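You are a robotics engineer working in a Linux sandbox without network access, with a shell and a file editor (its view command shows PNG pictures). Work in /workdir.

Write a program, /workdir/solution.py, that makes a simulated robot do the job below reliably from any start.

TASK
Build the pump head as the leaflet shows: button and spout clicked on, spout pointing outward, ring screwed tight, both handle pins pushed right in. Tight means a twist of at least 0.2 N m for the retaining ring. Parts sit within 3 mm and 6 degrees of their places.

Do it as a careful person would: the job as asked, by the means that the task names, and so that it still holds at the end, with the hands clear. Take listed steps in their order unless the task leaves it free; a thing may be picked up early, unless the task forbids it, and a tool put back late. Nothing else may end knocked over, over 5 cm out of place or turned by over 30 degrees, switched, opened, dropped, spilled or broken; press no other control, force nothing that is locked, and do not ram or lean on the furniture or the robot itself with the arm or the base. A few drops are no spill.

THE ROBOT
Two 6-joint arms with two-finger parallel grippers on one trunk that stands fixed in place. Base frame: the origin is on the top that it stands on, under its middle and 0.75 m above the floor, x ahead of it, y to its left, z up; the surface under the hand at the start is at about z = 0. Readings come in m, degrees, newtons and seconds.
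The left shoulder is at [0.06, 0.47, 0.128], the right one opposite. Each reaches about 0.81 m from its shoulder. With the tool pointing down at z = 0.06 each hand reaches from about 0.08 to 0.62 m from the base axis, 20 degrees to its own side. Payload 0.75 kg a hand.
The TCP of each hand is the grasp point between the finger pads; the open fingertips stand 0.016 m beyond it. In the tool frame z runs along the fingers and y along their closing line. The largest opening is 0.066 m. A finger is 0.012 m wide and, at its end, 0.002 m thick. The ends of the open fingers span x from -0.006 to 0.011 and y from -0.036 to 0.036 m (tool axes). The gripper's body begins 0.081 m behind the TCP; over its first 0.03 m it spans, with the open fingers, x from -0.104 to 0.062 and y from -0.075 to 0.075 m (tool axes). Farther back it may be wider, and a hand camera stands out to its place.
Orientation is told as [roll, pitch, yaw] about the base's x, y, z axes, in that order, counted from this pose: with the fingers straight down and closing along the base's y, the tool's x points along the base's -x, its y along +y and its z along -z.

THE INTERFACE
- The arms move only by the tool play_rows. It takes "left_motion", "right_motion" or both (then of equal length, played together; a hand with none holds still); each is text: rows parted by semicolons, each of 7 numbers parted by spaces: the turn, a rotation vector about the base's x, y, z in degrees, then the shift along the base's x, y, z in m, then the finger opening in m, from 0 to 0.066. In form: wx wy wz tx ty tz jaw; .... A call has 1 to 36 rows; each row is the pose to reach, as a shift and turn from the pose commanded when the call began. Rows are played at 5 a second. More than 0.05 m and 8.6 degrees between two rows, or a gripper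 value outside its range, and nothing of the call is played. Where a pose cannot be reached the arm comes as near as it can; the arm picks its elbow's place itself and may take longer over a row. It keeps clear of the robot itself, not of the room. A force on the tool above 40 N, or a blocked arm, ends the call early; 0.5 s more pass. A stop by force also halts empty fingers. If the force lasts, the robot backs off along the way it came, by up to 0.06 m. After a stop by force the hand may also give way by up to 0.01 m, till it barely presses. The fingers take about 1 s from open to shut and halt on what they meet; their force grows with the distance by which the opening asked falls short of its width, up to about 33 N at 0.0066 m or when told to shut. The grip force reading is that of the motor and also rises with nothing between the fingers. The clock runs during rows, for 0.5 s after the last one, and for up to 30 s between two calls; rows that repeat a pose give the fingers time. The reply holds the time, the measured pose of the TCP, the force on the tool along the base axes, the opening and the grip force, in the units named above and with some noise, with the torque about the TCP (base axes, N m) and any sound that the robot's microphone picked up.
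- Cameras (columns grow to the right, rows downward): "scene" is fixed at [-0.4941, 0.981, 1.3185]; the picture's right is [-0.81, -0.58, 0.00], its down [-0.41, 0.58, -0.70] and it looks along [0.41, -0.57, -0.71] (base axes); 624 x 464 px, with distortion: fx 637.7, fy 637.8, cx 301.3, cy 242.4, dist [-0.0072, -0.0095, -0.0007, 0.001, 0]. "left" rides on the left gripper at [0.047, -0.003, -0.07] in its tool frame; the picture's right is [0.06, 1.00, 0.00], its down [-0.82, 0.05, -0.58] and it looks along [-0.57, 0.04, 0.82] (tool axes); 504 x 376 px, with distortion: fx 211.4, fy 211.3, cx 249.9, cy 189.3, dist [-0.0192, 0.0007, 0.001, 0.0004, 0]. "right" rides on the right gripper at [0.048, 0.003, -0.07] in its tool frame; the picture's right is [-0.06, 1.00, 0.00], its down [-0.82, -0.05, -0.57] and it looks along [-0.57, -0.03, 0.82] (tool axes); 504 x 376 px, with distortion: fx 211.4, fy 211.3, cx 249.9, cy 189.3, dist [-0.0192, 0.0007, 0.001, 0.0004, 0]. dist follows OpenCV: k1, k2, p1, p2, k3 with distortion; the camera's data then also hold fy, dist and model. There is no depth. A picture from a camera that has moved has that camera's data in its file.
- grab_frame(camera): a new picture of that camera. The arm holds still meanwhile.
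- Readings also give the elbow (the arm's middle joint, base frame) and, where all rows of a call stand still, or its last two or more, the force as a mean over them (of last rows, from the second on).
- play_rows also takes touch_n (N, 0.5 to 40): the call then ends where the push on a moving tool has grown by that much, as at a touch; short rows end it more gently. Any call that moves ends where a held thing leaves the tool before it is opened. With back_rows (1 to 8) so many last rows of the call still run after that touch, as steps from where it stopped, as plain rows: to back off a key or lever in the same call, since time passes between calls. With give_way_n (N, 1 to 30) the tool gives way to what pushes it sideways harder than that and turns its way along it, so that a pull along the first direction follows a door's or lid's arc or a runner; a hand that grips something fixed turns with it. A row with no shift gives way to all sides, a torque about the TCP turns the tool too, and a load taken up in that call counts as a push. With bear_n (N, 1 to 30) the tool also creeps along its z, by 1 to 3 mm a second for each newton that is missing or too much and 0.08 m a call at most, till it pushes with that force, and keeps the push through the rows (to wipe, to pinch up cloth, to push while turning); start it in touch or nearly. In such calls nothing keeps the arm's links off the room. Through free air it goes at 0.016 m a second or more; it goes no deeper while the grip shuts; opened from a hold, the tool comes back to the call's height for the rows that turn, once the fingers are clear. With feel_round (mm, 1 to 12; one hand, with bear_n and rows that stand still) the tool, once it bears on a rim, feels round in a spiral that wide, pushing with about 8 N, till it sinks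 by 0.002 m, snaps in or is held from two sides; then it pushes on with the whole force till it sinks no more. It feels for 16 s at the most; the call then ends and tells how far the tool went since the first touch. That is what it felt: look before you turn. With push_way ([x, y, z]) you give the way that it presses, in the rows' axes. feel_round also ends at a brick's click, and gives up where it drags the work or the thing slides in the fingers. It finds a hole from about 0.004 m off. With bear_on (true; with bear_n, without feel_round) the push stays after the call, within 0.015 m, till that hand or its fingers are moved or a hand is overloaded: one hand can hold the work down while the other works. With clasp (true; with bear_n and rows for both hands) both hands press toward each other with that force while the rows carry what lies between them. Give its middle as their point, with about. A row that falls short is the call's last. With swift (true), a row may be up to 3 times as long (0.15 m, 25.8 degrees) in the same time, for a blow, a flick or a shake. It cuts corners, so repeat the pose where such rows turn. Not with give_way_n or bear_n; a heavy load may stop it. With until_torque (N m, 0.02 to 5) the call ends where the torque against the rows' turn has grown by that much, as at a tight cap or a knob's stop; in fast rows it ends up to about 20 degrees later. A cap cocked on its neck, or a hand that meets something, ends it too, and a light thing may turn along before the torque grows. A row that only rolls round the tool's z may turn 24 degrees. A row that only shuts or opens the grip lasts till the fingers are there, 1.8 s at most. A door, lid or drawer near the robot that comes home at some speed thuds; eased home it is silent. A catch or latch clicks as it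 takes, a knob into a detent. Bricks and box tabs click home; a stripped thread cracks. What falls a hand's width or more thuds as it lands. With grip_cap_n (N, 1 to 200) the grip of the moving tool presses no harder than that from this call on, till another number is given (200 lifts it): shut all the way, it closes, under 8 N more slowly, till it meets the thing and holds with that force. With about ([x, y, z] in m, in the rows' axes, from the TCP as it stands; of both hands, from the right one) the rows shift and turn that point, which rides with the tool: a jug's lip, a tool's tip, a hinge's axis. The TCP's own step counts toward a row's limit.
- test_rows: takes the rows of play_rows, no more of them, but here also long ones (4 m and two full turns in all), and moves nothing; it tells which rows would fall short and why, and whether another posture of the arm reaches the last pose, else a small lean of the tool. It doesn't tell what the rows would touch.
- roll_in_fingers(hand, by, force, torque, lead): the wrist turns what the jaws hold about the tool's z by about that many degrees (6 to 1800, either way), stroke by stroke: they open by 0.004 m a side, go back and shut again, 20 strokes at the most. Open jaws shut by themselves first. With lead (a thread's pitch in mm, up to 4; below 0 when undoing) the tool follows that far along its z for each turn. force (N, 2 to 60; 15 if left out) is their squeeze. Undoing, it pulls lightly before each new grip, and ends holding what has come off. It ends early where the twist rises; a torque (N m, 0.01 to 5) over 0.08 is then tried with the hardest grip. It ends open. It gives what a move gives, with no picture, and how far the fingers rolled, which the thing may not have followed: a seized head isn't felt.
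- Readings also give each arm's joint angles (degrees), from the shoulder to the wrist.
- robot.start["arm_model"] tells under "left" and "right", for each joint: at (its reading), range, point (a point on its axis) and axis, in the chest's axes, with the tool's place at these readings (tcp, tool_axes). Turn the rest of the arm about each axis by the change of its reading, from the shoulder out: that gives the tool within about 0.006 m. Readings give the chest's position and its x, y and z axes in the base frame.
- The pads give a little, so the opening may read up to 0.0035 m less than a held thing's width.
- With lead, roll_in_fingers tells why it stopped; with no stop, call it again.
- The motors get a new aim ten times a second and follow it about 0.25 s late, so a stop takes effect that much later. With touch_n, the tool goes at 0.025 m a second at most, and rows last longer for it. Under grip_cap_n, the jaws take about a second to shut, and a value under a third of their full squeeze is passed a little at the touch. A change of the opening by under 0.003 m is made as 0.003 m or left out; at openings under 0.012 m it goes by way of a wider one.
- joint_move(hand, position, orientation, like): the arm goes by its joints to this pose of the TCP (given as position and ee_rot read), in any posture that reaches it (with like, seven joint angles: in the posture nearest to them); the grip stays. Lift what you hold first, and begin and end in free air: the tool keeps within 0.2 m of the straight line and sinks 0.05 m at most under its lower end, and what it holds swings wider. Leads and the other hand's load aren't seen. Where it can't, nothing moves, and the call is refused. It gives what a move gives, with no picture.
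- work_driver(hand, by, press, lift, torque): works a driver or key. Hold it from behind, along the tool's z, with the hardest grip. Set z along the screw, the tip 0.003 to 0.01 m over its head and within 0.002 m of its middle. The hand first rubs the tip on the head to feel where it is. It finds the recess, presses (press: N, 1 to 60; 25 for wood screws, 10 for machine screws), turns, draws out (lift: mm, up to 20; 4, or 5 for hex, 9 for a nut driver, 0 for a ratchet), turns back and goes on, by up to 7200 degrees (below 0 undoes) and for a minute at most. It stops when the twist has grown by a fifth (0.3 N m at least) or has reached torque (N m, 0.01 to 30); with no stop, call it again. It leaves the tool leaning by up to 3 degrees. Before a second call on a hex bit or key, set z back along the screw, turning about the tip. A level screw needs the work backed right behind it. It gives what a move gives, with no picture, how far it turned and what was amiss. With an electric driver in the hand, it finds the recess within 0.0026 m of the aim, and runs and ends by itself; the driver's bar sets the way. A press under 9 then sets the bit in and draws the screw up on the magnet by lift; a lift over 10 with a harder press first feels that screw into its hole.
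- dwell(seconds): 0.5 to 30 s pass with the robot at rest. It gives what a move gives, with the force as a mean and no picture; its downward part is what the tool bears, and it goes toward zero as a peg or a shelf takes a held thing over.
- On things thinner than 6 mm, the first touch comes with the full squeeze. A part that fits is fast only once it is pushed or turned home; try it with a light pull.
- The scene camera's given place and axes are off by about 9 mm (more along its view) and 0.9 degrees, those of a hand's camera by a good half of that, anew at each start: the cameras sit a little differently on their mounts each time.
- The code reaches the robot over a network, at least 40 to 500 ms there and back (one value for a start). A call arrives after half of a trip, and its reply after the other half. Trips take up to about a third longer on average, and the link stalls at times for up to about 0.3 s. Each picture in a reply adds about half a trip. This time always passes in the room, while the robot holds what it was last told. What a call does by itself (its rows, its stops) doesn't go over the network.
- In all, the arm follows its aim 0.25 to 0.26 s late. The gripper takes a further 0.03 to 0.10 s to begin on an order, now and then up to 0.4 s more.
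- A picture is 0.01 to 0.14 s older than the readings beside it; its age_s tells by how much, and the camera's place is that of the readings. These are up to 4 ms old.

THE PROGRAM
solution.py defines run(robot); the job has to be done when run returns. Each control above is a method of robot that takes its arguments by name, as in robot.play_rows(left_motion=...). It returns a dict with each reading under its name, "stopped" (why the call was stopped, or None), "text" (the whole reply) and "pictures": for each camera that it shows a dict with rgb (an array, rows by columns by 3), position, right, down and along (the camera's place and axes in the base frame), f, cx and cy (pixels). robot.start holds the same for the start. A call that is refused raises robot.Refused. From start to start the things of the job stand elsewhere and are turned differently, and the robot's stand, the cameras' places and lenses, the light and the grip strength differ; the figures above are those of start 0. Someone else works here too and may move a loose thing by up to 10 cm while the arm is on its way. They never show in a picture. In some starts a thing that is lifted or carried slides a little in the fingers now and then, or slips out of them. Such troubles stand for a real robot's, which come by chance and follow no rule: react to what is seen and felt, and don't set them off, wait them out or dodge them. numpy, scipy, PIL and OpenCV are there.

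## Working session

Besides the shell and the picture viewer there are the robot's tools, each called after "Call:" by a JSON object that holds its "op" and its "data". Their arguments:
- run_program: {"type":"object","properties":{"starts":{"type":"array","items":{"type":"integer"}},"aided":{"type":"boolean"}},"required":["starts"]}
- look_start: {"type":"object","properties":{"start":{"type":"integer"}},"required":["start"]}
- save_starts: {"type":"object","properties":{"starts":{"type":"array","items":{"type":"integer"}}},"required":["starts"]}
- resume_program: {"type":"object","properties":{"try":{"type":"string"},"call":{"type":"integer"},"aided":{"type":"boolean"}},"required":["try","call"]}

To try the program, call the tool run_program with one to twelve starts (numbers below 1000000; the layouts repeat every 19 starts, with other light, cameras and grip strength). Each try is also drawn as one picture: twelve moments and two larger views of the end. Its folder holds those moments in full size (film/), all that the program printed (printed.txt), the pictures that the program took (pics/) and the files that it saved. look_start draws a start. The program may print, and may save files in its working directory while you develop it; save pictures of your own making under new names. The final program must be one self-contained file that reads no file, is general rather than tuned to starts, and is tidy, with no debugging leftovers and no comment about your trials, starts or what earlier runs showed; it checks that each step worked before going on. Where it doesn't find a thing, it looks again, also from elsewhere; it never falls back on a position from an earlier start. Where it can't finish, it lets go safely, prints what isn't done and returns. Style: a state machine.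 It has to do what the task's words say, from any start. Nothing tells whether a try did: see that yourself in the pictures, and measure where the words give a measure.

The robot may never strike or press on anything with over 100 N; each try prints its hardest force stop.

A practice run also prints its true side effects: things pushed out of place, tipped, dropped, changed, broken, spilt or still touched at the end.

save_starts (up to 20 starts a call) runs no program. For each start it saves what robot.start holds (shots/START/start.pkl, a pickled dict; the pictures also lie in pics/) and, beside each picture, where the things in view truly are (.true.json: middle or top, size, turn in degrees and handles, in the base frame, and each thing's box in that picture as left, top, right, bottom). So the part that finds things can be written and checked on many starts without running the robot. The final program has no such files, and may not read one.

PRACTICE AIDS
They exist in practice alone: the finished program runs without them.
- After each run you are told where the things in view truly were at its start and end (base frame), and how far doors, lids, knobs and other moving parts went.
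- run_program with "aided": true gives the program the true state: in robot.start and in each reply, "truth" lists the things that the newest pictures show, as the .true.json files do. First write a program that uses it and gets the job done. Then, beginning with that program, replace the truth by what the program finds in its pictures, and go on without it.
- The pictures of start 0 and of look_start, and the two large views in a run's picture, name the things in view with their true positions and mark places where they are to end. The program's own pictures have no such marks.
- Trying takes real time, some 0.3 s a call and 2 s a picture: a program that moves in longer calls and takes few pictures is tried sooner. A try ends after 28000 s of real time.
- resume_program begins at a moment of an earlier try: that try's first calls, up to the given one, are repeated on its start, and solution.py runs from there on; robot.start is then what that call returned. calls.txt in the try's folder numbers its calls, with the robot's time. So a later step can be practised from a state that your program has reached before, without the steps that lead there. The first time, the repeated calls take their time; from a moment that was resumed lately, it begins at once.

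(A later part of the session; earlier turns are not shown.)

```bash
cd /workdir; ls; wc -l src/*.py; cat build.py
```

```text
build.py
dev
pics
runs
shots
show_all.py
solution.py
src
start0
v
   18 src/00_head.py
   82 src/10_poses.py
   95 src/20_mesh.py
   73 src/30_models.py
  163 src/40_views.py
  131 src/50_fit.py
  199 src/55_search.py
   62 src/60_kinematics.py
  115 src/65_eye.py
  209 src/70_arm.py
   65 src/75_grips.py
  170 src/80_bench.py
   82 src/85_hands.py
   79 src/88_fitting.py
 1543 total
import glob,sys
def text(upto='99'): return '\n\n\n'.join(open(f).read().strip('\n') for f in sorted(glob.glob('/workdir/src/*.py')) if f.split('/')[-1][:2]<=upto)+'\n'
if __name__=='__main__':
    open('/workdir/dev/core.py','w').write(text())
    if 'final' in sys.argv: open('/workdir/solution.py','w').write(text())
```

```bash
cd /workdir; cat src/00_head.py src/10_poses.py src/20_mesh.py src/30_models.py
```

```text
"""Builds the pump head with two soft arms, guided by their hand cameras.

Poses are 4 x 4 matrices in the base frame, in metres. Models and offsets are written in millimetres.
"""
import collections
import functools
import itertools
import re

import cv2
import numpy as np
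from scipy.spatial import cKDTree
from scipy.spatial.transform import Rotation

MM = 0.001
DEG = np.pi / 180
EX, EY, EZ = np.eye(3)
UNITS = np.repeat([MM, DEG], 3)
# ---------------------------------------------------------------------------------------------- poses

def unit(v):
    return v / np.maximum(np.linalg.norm(v, axis=-1, keepdims=True), 1e-12)


def exp_turn(v):
    return cv2.Rodrigues(np.array(v, float))[0]


def log_turn(R):
    v = np.array([R[2, 1] - R[1, 2], R[0, 2] - R[2, 0], R[1, 0] - R[0, 1]]) / 2
    sin, cos = np.sqrt(v @ v), (R[0, 0] + R[1, 1] + R[2, 2] - 1) / 2
    if cos < -0.99:
        return Rotation.from_matrix(R).as_rotvec()
    return v * (np.arctan2(sin, cos) / sin if sin > 1e-12 else 1)


def pose(R=np.eye(3), p=(0, 0, 0)):
    M = np.eye(4)
    M[:3, :3], M[:3, 3] = R, p
    return M


def shift(x=0.0, y=0.0, z=0.0):
    """A shift given in millimetres."""
    return pose(p=(x * MM, y * MM, z * MM))


def turn(axis, degrees):
    return pose(exp_turn(axis * degrees * DEG))


def inverse(M):
    return pose(M[:3, :3].T, -M[:3, :3].T @ M[:3, 3])


def apply(M, points):
    return np.asarray(points) @ M[:3, :3].T + M[:3, 3]


def nudge(M, d):
    """The pose M shifted by d[:3] and turned about its own origin by the rotation vector d[3:]."""
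    return pose(exp_turn(d[3:]) @ M[:3, :3], M[:3, 3] + d[:3])


def gap(A, B):
    """The nudge that takes pose B to pose A."""
    return np.concatenate([A[:3, 3] - B[:3, 3], log_turn(A[:3, :3] @ B[:3, :3].T)])


def heading(v):
    return np.arctan2(v[1], v[0]) / DEG


def angle(a, b):
    return np.arccos(np.clip(unit(a) @ unit(b), -1, 1)) / DEG


def distance(A, B):
    """How far apart the origins of two poses are, in millimetres."""
    return np.linalg.norm(A[:3, 3] - B[:3, 3]) / MM


def cheapest(costs, extra):
    """The least of some costs, once extra(k), which is slow and never below 0, is added; and its number k."""
    best = np.inf, None
    for k in np.argsort(costs):
        if costs[k] >= best[0]:
            break
        best = min(best, (costs[k] + extra(k), k), key=first)
    return best


def first(option):
    return option[0]


def grid(*spans):
    """All points of a regular grid about the origin; each span is (reach, step)."""
    axes = [np.arange(-int(reach / step), int(reach / step) + 1) * step for reach, step in spans]
    return np.stack(np.meshgrid(*axes, indexing='ij'), -1).reshape(-1, len(spans))
# --------------------------------------------------------------------------------------------- meshes

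def skin(loops):
    """A closed mesh (corners, triangles) over a stack of loops."""
    loops = np.asarray(loops, float)
    m, n = loops.shape[:2]
    i, j = np.meshgrid(np.arange(m - 1), np.arange(n), indexing='ij')
    a, b, k = (i * n + j).ravel(), (i * n + (j + 1) % n).ravel(), np.arange(1, n - 1)
    faces = [np.c_[a, b, b + n], np.c_[a, b + n, a + n], np.c_[0 * k, k + 1, k], np.c_[0 * k, k, k + 1] + (m - 1) * n]
    return loops.reshape(-1, 3), np.vstack(faces)


def circle(radius, n):
    a = np.arange(n) * 2 * np.pi / n
    return np.c_[np.cos(a), np.sin(a), 0 * a] * radius * (1 + (np.pi / n) ** 2 / 3)


def lathe(profile, n=24, at=(0, 0, 0), about=np.eye(4)):
    """A solid of revolution; the profile lists (radius, height) from the bottom round the outside."""
    corners, faces = skin([circle(r, n) + [0, 0, z] for r, z in profile])
    return corners @ about[:3, :3].T + at, faces


def hoop(profile, n=32):
    corners, faces = lathe(profile + profile[:1], n)
    return corners[:-n], faces[:-2 * (n - 2)] % (len(corners) - n)


def box(x0, x1, y0, y1, z0, z1):
    (x0, x1), (y0, y1) = sorted((x0, x1)), sorted((y0, y1))
    return skin([[(x0, y0, z), (x1, y0, z), (x1, y1, z), (x0, y1, z)] for z in (z0, z1)])


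def sweep(path, section, side):
    """A section carried along a path, with its second axis kept along side."""
    path = np.asarray(path, float)
    d = unit(np.diff(path, axis=0))
    along = unit(np.vstack([d[:1], d[:-1] + d[1:], d[-1:]]))
    across = np.cross(side, along) / np.sum(along * np.vstack([d, d[-1:]]), 1)[:, None]
    return skin([p + np.outer(section[:, 0], a) + np.outer(section[:, 1], side) for p, a in zip(path, across)])


def arc(centre, radius, start, end, n):
    a = np.linspace(start, end, n) * DEG
    return np.c_[np.cos(a), np.sin(a)] * radius + centre


class Shape:
    """Painted meshes with their convex edges and with points strewn over their surface."""

    def __init__(self, **painted):
        self.painted = painted
        pieces = [(PAINTS.index(paint), V, F) for paint, meshes in painted.items() for V, F in meshes]
        starts = np.cumsum([0] + [len(V) for _, V, _ in pieces])
        self.corners = np.vstack([V for _, V, _ in pieces]) * MM
        self.faces = np.vstack([F + start for (_, _, F), start in zip(pieces, starts)])
        self.paint = np.concatenate([np.full(len(F), paint) for paint, _, F in pieces])
        a, b, c = self.corners[self.faces].transpose(1, 0, 2)
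        cross = np.cross(b - a, c - a)
        self.normals = unit(cross)
        self.centre = (self.corners.min(0) + self.corners.max(0)) / 2
        self.radius = np.linalg.norm(self.corners - self.centre, axis=1).max()

        edges = np.stack([self.faces, np.roll(self.faces, -1, 1)], 2).reshape(-1, 2)
        order = np.lexsort((edges[:, 0] < edges[:, 1], edges.max(1), edges.min(1)))
        edges, sides = edges[order][1::2], (order // 3).reshape(-1, 2)[:, ::-1]
        n1, n2 = self.normals[sides[:, 0]], self.normals[sides[:, 1]]
        cos = np.sum(n1 * n2, 1)
        convex = np.sum(np.cross(n1, n2) * (self.corners[edges[:, 1]] - self.corners[edges[:, 0]]), 1) > 0
        keep = convex & (cos < 0.9999)
        self.edges, self.sides, self.sharp = edges[keep], sides[keep], cos[keep] < 0.75

        area = np.cumsum(np.linalg.norm(cross, axis=1))
        n = max(300, int(area[-1] / 2 / (3.5 * MM) ** 2))
        self.dot_face = np.searchsorted(area, (np.arange(n) + 0.5) * area[-1] / n)
        self.few = np.linspace(0, n - 1, 140).astype(int)
        u, v = (np.arange(n)[:, None] * [0.7548777, 0.5698403] % 1).T
        weights = np.c_[1 - np.sqrt(u), np.sqrt(u) * (1 - v), np.sqrt(u) * v]
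        self.dots = np.einsum('ij,ijk->ik', weights, self.corners[self.faces[self.dot_face]])

    def joined(self, others):
        """This shape with others, each at its pose."""
        painted = {paint: list(meshes) for paint, meshes in self.painted.items()}
        for shape, M in others:
            for paint, meshes in shape.painted.items():
                painted.setdefault(paint, []).extend((apply(M, V * MM) / MM, F) for V, F in meshes)
        return Shape(**painted)

    def triangles(self, M):
        return apply(M, self.corners)[self.faces]

    def on_edges(self, edge, t):
        """Points at the fractions t of the given edges, and the edges' directions."""
        a, b = self.corners[self.edges[edge, 0]], self.corners[self.edges[edge, 1]]
        return a + t[:, None] * (b - a), unit(b - a)
# --------------------------------------------------------------------------------------------- models

PAINTS = ['black', 'slate', 'grey', 'white', 'steel', 'red', 'orange', 'yellow', 'green']


def finger(side):
    """A finger in the tool's frame when the grip is shut."""
    loops = []
    for z, bulge in ((-80, 0), (-60, 5), (-53, 7), (-47, 6), (-41, 3.2), (-37, 0), (16, 0)):
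        d = 16 - z
        far, near, outer = -1.9 - 0.36 * min(d, 72), 7.9 + 0.2 * min(d, 72) + bulge, 2 + 0.43 * min(d, 60)
        loop = np.array([(far, 0.1 * d, z), (near, 0.12 * d, z), (near, outer, z), (far, outer, z)])
        loops.append((loop * [1, side, 1])[::side])
    return Shape(black=[skin(loops)])


FINGERS = {side: finger(side) for side in (1, -1)}
HAND_BOXES = np.array([[(28, -26, -101), (78, 26, -58)], [(-104, -75, -200), (62, 75, -81)]])   # camera, body


@functools.lru_cache(8)
def hand(opening):
    fingers = [(shape, shift(y=side * opening / 2)) for side, shape in FINGERS.items()]
    return Shape(black=[box(*ends.T.ravel()) for ends in HAND_BOXES]).joined(fingers)


@functools.lru_cache(8)
def hand_dots(opening):
    dots = hand(opening).dots
    return np.vstack([dots[::12], dots[dots[:, 2] > -0.03]])


def housing():
    body = lathe([(56, 0), (56, 25.2), (53.9, 27.3), (40.1, 27.3), (40.1, 43.8), (38.3, 45.6), (26.7, 45.6), (26.7, 54),
                  (24.7, 54), (24.7, 14), (8.5, 14), (8.5, 25.8), (4.2, 25.8), (4.2, 14)], 40)
    socket = lathe([(11.7, 16), (11.7, 30), (5, 30), (5, 18)], 20, (64.2, 0, 0))
    pieces = [body, socket, box(50, 74.8, -11, 11, 10.6, 16.8), box(-74.4, -50, -15.2, 15.2, 9, 25.9)]
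    for s in (1, -1):
        pieces += [box(-9.1, 9.1, 38.5 * s, 41 * s, 25, 44), box(10.3, 14.7, 42 * s, 51.5 * s, 25, 35.4)]
    return Shape(black=pieces)


def handle():
    path = np.vstack([(9.7, 47.7), arc((-45.6, 23.4), 24.3, 90, 180, 7),
                      arc((-45.6, -23.4), 24.3, 180, 270, 7), (9.7, -47.7)])
    section = np.array([(-6.3, 0), (6.3, 0), (6.3, 14.4), (-6.3, 14.4)])
    holes = [lathe([(2.6, 41.35), (2.6, 54.05)], 12, (0, 0, 7.8), turn(EX, 90 * s)) for s in (1, -1)]
    return Shape(slate=[sweep(np.c_[path, np.zeros(len(path))], section, EZ)] + holes)


def spout():
    path = np.vstack([(0, 26.8), arc((32.5, 15), 11.8, 90, 19, 6), (46.9, 9.4)])
    hub = lathe([(4.7, 0), (4.7, 11.2), (8.4, 11.2), (8.4, 31.5), (7.3, 34), (4.9, 35)], 16)
    return Shape(black=[hub], steel=[sweep(np.insert(path, 1, 0, 1), circle(4.3, 12), EY)])


def tray():
    posts = [lathe([(7, 7), (7, 21.2), (3, 21.2), (3, 9)], 16, (-35.1, -75.1, 0)),
             lathe([(8.8, 7), (8.8, 17)], 16, (-35.1, -10, 0)),
             lathe([(11, 7), (11, 21.5), (5.1, 21.5), (5.1, 9)], 20, (-12, 65, 0)), box(-42, -31.7, 59, 71, 7, 29.7)]
    posts += [box(36 + 2.5 * s, 36 + 7.5 * s, y - 2, y + 2, 7, 18) for y in (-66, -51, 9, 24) for s in (1, -1)]
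    return Shape(grey=[box(-70, 70, -110, 110, 0, 8)], white=posts)


SHAPES = {
    'housing': housing(), 'handle': handle(), 'spout': spout(), 'tray': tray(),
    'valve': Shape(orange=[lathe([(2.6, 0), (2.6, 13), (8.2, 13), (8.2, 14.6), (4.9, 14.6), (4.9, 34)], 16)]),
    'spring': Shape(steel=[hoop([(11.5, 0), (11.5, 34), (10.1, 34), (10.1, 0)], 20)]),
    'bellows': Shape(white=[lathe([(23.9, 0), (23.9, 37.7), (5.5, 37.7), (5.5, 46)], 32)]),
    'button': Shape(red=[lathe([(23.9, 0), (23.9, 1.5), (20.9, 1.5), (19.6, 18)], 32)]),
    'ring': Shape(grey=[hoop([(29.9, 0), (29.8, 19), (21, 19), (21, 17.4), (28, 17.4), (28, 0)])]),
    'pin': Shape(steel=[lathe([(1.5, 0), (2.2, 1.5), (2.2, 25)], 12)], yellow=[lathe([(6.3, 24), (6.3, 35)], 16)]),
}
```

```bash
cd /workdir; cat src/40_views.py src/50_fit.py
```

```text
# ------------------------------------------------------------------------------------------- pictures

MAT = 0.65                                                   # the mat is greener than this
CELL = 2 * MM
PLAN = np.stack(np.meshgrid(np.arange(-0.14, 0.72, CELL), np.arange(-0.7, 0.7, CELL), indexing='ij'), -1)


def ramp(x, low, high):
    return np.clip((x - low) / (high - low), 0, 1)


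def camera_pose(picture):
    u, _, v = np.linalg.svd(np.array([picture['right'], picture['down'], picture['along']]).T)
    return pose(u @ v, picture['position'])


class View:
    """One picture of a hand camera, freed of its distortion, with its edges and what covers it."""

    def __init__(self, picture):
        self.size = np.array(picture['rgb'].shape[1::-1])
        self.focal = np.array([picture['f'], picture.get('fy', picture['f'])])
        self.middle = np.array([picture['cx'], picture['cy']])
        self.lens = np.vstack([np.c_[np.diag(self.focal), self.middle], EZ])
        maps = cv2.initUndistortRectifyMap(self.lens, np.array(picture.get('dist', np.zeros(5)), float), None,
                                           self.lens, self.size.tolist(), cv2.CV_32FC1)
        self.rgb = cv2.remap(picture['rgb'], *maps, cv2.INTER_CUBIC, borderMode=cv2.BORDER_REPLICATE)
        self.cover(np.zeros((0, 3, 3)))

    def cover(self, triangles):
        """Notes the camera-frame triangles of the hand, and masks them in the picture."""
        self.covers, self.free = triangles, self.beside(triangles)
        View.edge_field.cache_clear()

    def beside(self, triangles):
        """1 where the picture is clear of some camera-frame triangles and of its own border, else 0."""
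        mask = np.ones(self.rgb.shape[:2], np.uint8)
        for corners in self.project(triangles[triangles[..., 2].min(1) > 0.004]).clip(-4000, 4000).round():
            cv2.fillConvexPoly(mask, corners.astype(np.int32), 0)
        return cv2.erode(mask, np.ones((7, 7), np.uint8), borderValue=0, borderType=cv2.BORDER_CONSTANT)

    def project(self, points):
        return points[..., :2] / np.maximum(points[..., 2:], 1e-4) * self.focal + self.middle

    def inside(self, uv):
        return ((uv > 3) & (uv < self.size - 4)).all(-1)

    def steepness(self):
        """For each pixel, the steepness of its ray: 1 straight down, 0 for a level or rising ray."""
        x, y = (np.float32((np.arange(n) - c) / f) for n, c, f in zip(self.size, self.middle, self.focal))
        a, b, c = np.float32(-self.camera.value[2, :3])
        return np.maximum(a * x + b * y[:, None] + c, 0) / np.sqrt(x ** 2 + y[:, None] ** 2 + 1)

    def tones(self):
        """The smoothed picture on a square-root scale, which evens out light and shade."""
        return np.sqrt(cv2.GaussianBlur(self.rgb.astype(np.float32), (0, 0), 0.7) + 4)

    @functools.lru_cache(5)
    def slopes(self):
        """The colour gradients along the columns and the rows, and their usual size on plain ground."""
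        tones = self.tones()
        gx, gy = (cv2.Sobel(tones, -1, dx, 1 - dx, scale=0.125) for dx in (1, 0))
        return gx, gy, float(np.median(np.linalg.norm(gx[::4, ::4], axis=2)))

    @functools.lru_cache(8)
    def edge_field(self, blur):
        """Edge direction (as a doubled angle) times edge strength, spread over blur pixels."""
        gx, gy, noise = self.slopes()
        xx, yy, xy = (np.einsum('ijk,ijk->ij', a, b) for a, b in ((gx, gx), (gy, gy), (gx, gy)))
        field = np.dstack([xx - yy, 2 * xy]) / (xx + yy + (0.12 + 3 * noise) ** 2)[..., None]
        return cv2.GaussianBlur(field, (0, 0), blur) * (1 + 0.5 * blur) * self.free[..., None]

    @functools.lru_cache(20)
    def paints(self):
        """How well each pixel suits each paint, from 0 to 255. Bare steel is told by its many edges."""
        hue = hues(self.tones())
        mat = (hue[..., 1] > MAT) & (self.free > 0)
        level = np.percentile(hue[..., 0][mat] if mat.any() else hue[..., 0], 30)
        light, green, warm = cv2.split(hue * np.float32([1, 8, 8] / level))
        hot = ramp(warm, 1.6, 2.6)
        plain = ramp(green, 1, 0.5) * (1 - hot)
        busy = cv2.GaussianBlur(np.linalg.norm(self.edge_field(0.5), axis=2), (0, 0), 2)
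        suits = dict(black=plain * ramp(light, 1, 0.7), slate=plain * ramp(abs(light - 0.95), 0.55, 0.3),
                     grey=plain * ramp(light, 0.7, 0.95), white=plain * ramp(light, 0.85, 1.15),
                     steel=ramp(busy, 0.1, 0.5) * ramp(green, 1.5, 0.9) * (1 - hot), red=hot * ramp(green, -1.3, -1.9),
                     orange=hot * ramp(abs(green + 0.95), 1.1, 0.6), yellow=hot * ramp(green, -0.3, 0.2),
                     green=1 - plain - hot)
        return (np.dstack([suits[paint] for paint in PAINTS]) * 255).astype(np.uint8)

    def plan(self, image, height):
        """An image of this view, laid on the level plane at a height."""
        cell = np.array([[0, CELL, PLAN[0, 0, 0]], [CELL, 0, PLAN[0, 0, 1]], [0, 0, height], [0, 0, 1]])
        return cv2.warpPerspective(image, self.lens @ inverse(self.camera.value)[:3] @ cell, PLAN.shape[1::-1],
                                   flags=cv2.INTER_LINEAR | cv2.WARP_INVERSE_MAP)

    def edge_peaks(self, uv, normal, reach):
        """Offsets and strengths of the edges that cross the normals within reach pixels of uv."""
        gx, gy, noise = self.slopes()
        steps = np.arange(-reach - 1, reach + 1.01, 0.5)
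        at = uv[:, None] + steps[:, None] * normal[:, None]
        gx, gy, nx, ny = sample(gx, at), sample(gy, at), normal[:, 0, None, None], normal[:, 1, None, None]
        across = cv2.GaussianBlur(np.linalg.norm(gx * nx + gy * ny, axis=2), (3, 1), 0)
        along = np.linalg.norm(gx * ny - gy * nx, axis=2)
        a, b, c = across[:, :-2], across[:, 1:-1], across[:, 2:]
        offset = steps[1:-1] + 0.25 * (a - c) / np.minimum(a - 2 * b + c, -1e-6)
        strength = np.maximum(b - 0.7 * along[:, 1:-1] - 1.5 * noise, 0) * ((b >= a) & (b > c))
        return np.where(strength > 0, offset, 0), strength / (strength + 0.15 + 2 * noise)

    def normals(self, points, directions):
        """Where camera-frame edge points lie in the picture, and the edges' normals there."""
        uv = self.project(points)
        d = unit(self.project(points + 1e-4 * directions) - uv)
        return uv, np.stack([d[..., 1], -d[..., 0]], -1)

    def shows(self, points, triangles):
        """Which camera-frame points are in the picture and behind neither the hands nor the triangles."""
        seen = (points[:, 2] > 0.015) & self.inside(self.project(points))
        seen[seen] = ~hidden(points[seen], np.vstack([self.covers] + triangles))
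        return seen

    def outline(self, shape, M, others=(), spacing=2.5):
        """The visible edge points of a shape at camera-frame pose M: edge, place on it, whether on a contour."""
        corners = apply(M, shape.corners)
        front = np.sum(shape.normals * (inverse(M)[:3, 3] - shape.corners[shape.faces[:, 0]]), 1)[shape.sides] > 0
        contour = front[:, 0] != front[:, 1]
        edge = np.flatnonzero((contour | front[:, 0] & shape.sharp) & (corners[shape.edges, 2].max(1) > 0.02))
        a, b = corners[shape.edges[edge, 0]], corners[shape.edges[edge, 1]]
        length = np.minimum(np.linalg.norm(self.project(a) - self.project(b), axis=1), 500) / spacing
        ends = np.r_[0, np.cumsum(length)]
        at = np.arange(0.5, ends[-1], max(1, ends[-1] / 1800))
        k = np.searchsorted(ends, at) - 1
        t = (at - ends[k]) / length[k]
        seen = self.shows(a[k] + t[:, None] * (b - a)[k], [corners[shape.faces], *others])
        return edge[k[seen]], t[seen], contour[edge[k[seen]]]

    def support(self, points, directions, shifts, blur):
        """The mean edge evidence under camera-frame edge points for each camera-frame shift."""
        _, normal = self.normals(points, directions)
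        field = sample(self.edge_field(blur), self.project(points + shifts[:, None]))
        nx, ny = normal.T
        return (field[..., 0] * (nx * nx - ny * ny) + field[..., 1] * 2 * nx * ny).mean(1)


def hidden(points, triangles, slack=1.2 * MM):
    """Which points lie behind some triangles, as seen from the origin."""
    a, b, c = triangles.transpose(1, 0, 2)
    normal = np.cross(b - a, c - a)
    depth = np.sum(normal * a, 1)
    a, b, c, normal, depth = (x[depth < 0].astype(np.float32) for x in (a, b, c, normal, depth))
    near = (points - slack * unit(points)).astype(np.float32)
    behind = near @ normal.T < depth
    for p, q in ((a, b), (b, c), (c, a)):
        behind &= near @ np.cross(p, q).T <= 0
    return behind.any(1)


def hues(tones):
    """Lightness, greenness and warmth (red against blue) of square-root tones."""
    return tones @ np.float32([[1 / 3, -0.65, 1], [1 / 3, 1, 0], [1 / 3, -0.35, -1]])


def sample(image, uv):
    return cv2.remap(image, uv.astype(np.float32), None, cv2.INTER_LINEAR)
# ---------------------------------------------------------------------------- fitting models to edges

class Node:
    """A pose that an adjustment may change."""
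    size = 6
    step = staticmethod(nudge)

    def __init__(self, value, free=True):
        self.value, self.free, self.spread = value.copy(), free, np.zeros((self.size, self.size))


class Numbers(Node):
    """Plain numbers that an adjustment may change."""
    step = staticmethod(np.add)

    def __init__(self, values):
        self.size = len(values)
        super().__init__(np.array(values, float))


WORLD = Node(np.eye(4), free=False)


class Sight:
    """A shape, placed on a node by an offset, as one view shows it. With no weight it only covers others."""

    def __init__(self, view, shape, node, offset=np.eye(4), weight=1.0, camera=None, choose=None):
        self.view, self.shape, self.node, self.offset, self.weight = view, shape, node, offset, weight
        self.camera, self.choose = camera or view.camera, choose
        self.count, self.score = 0, 0.0

    def pose(self):
        return inverse(self.camera.value) @ self.node.value @ self.offset

    def trace(self, others, spacing=2.5):
        """Takes the edge points that should be visible now; returns their directions."""
        self.edge, self.t, contour = self.view.outline(self.shape, self.pose(), others, spacing)
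        self.points, directions = self.shape.on_edges(self.edge, self.t)
        self.trust = np.where(contour, 1, 0.4)
        if self.choose:
            self.trust = self.trust * self.choose(self.points, contour)
        self.count = self.trust.sum()
        return directions

    def search(self, others, reach):
        M, directions = self.pose(), self.trace(others)
        if self.count:
            self.uv, self.normal = self.view.normals(apply(M, self.points), directions @ M[:3, :3].T)
            self.offsets, self.strengths = self.view.edge_peaks(self.uv, self.normal, reach)

    def equations(self, width):
        """The least-squares term of the edge points, each matched with its likeliest edge."""
        P = apply(self.pose(), self.points)
        misses = self.offsets - np.sum((self.view.project(P) - self.uv) * self.normal, 1)[:, None]
        liking = self.strengths / (1 + (misses / width) ** 2)
        best = np.arange(len(P)), liking.argmax(1)
        miss = misses[best]
        weight = self.weight * self.trust * liking[best] / (1 + (miss / width) ** 2) / (1 + width ** 2)
        self.score = float(self.trust @ (self.strengths[best] * np.exp(-0.8 * miss ** 2)) / self.count)
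        n = self.normal * self.view.focal
        pull = np.c_[n, -np.sum(n * P[:, :2], 1) / P[:, 2]] / P[:, 2:] @ self.camera.value[:3, :3].T
        world = apply(self.camera.value, P)
        nodes = [node for node in (self.node, self.camera) if node.free]
        slopes = [np.c_[pull, np.cross(world - n.value[:3, 3], pull)] * (1 if n is self.node else -1) for n in nodes]
        return nodes, np.hstack(slopes) if nodes else None, miss, weight


class Tie:
    """Something known beforehand: misses(), in standard deviations, should be small."""

    def __init__(self, nodes, misses):
        self.nodes, self.misses = [node for node in nodes if node.free], misses

    def slopes(self):
        now, columns = self.misses(), []
        for node in self.nodes:
            value = node.value
            for step in np.eye(node.size) * 1e-6:
                node.value = node.step(value, step)
                columns.append((now - self.misses()) / 1e-6)
            node.value = value
        return np.array(columns).reshape(-1, len(now)).T


def tie(node, M, sigma, on=WORLD):
    """The node stands at pose M in the frame of another; sigma is in mm and degrees, in that frame's axes."""
    return Tie([node, on], lambda: gap(inverse(on.value) @ node.value, M) / (UNITS * sigma))


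def solve(terms):
    """One least-squares step; each term holds free nodes, slopes, misses and weights."""
    nodes = list(dict.fromkeys(node for term in terms for node in term[0]))
    ends = np.cumsum([0] + [node.size for node in nodes])
    place = {node: np.arange(start, start + node.size) for node, start in zip(nodes, ends)}
    normal, right = np.eye(ends[-1]) * 1e-3, np.zeros(ends[-1])
    for group, slopes, misses, weights in terms:
        if group:
            k = np.concatenate([place[node] for node in group])
            normal[np.ix_(k, k)] += (slopes.T * weights) @ slopes
            right[k] += slopes.T @ (weights * misses)
    spread = np.linalg.inv(normal)
    step = spread @ right
    for node, k in place.items():
        node.value, node.spread = node.step(node.value, step[k]), spread[np.ix_(k, k)]


def adjust(sights, ties=(), reaches=(5, 3, 2)):
    """Moves all free nodes till the shapes' edges lie on the pictures' edges and the ties are kept."""
    for reach in reaches:
        for sight, others in covering(sights):
            sight.search(others, reach)
        slopes = [t.slopes() for t in ties]
        for width in np.maximum(reach * np.array([0.6, 0.35, 0.2, 0.2]), 0.5):
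            solve([s.equations(width) for s in sights if s.weight and s.count]
                  + [(t.nodes, slope, t.misses(), 1) for t, slope in zip(ties, slopes)])


def covering(sights):
    """Each sight that has weight, with the triangles of the other shapes that may cover it in its view."""
    poses = [s.pose() for s in sights]
    centres = np.array([apply(M, s.shape.centre) for s, M in zip(sights, poses)])
    sizes = np.arcsin(np.minimum([s.shape.radius for s in sights] / np.linalg.norm(centres, axis=1), 1))
    near = np.arccos(np.clip(unit(centres) @ unit(centres).T, -1, 1)) < sizes + sizes[:, None]
    for sight, row in zip(sights, near):
        if sight.weight:
            yield sight, [s.shape.triangles(M) for s, M, close in zip(sights, poses, row)
                          if close and s.view is sight.view and s is not sight]


def mean_score(sights):
    return sum(s.score * s.count for s in sights) / (sum(s.count for s in sights) + 1e-9)
```

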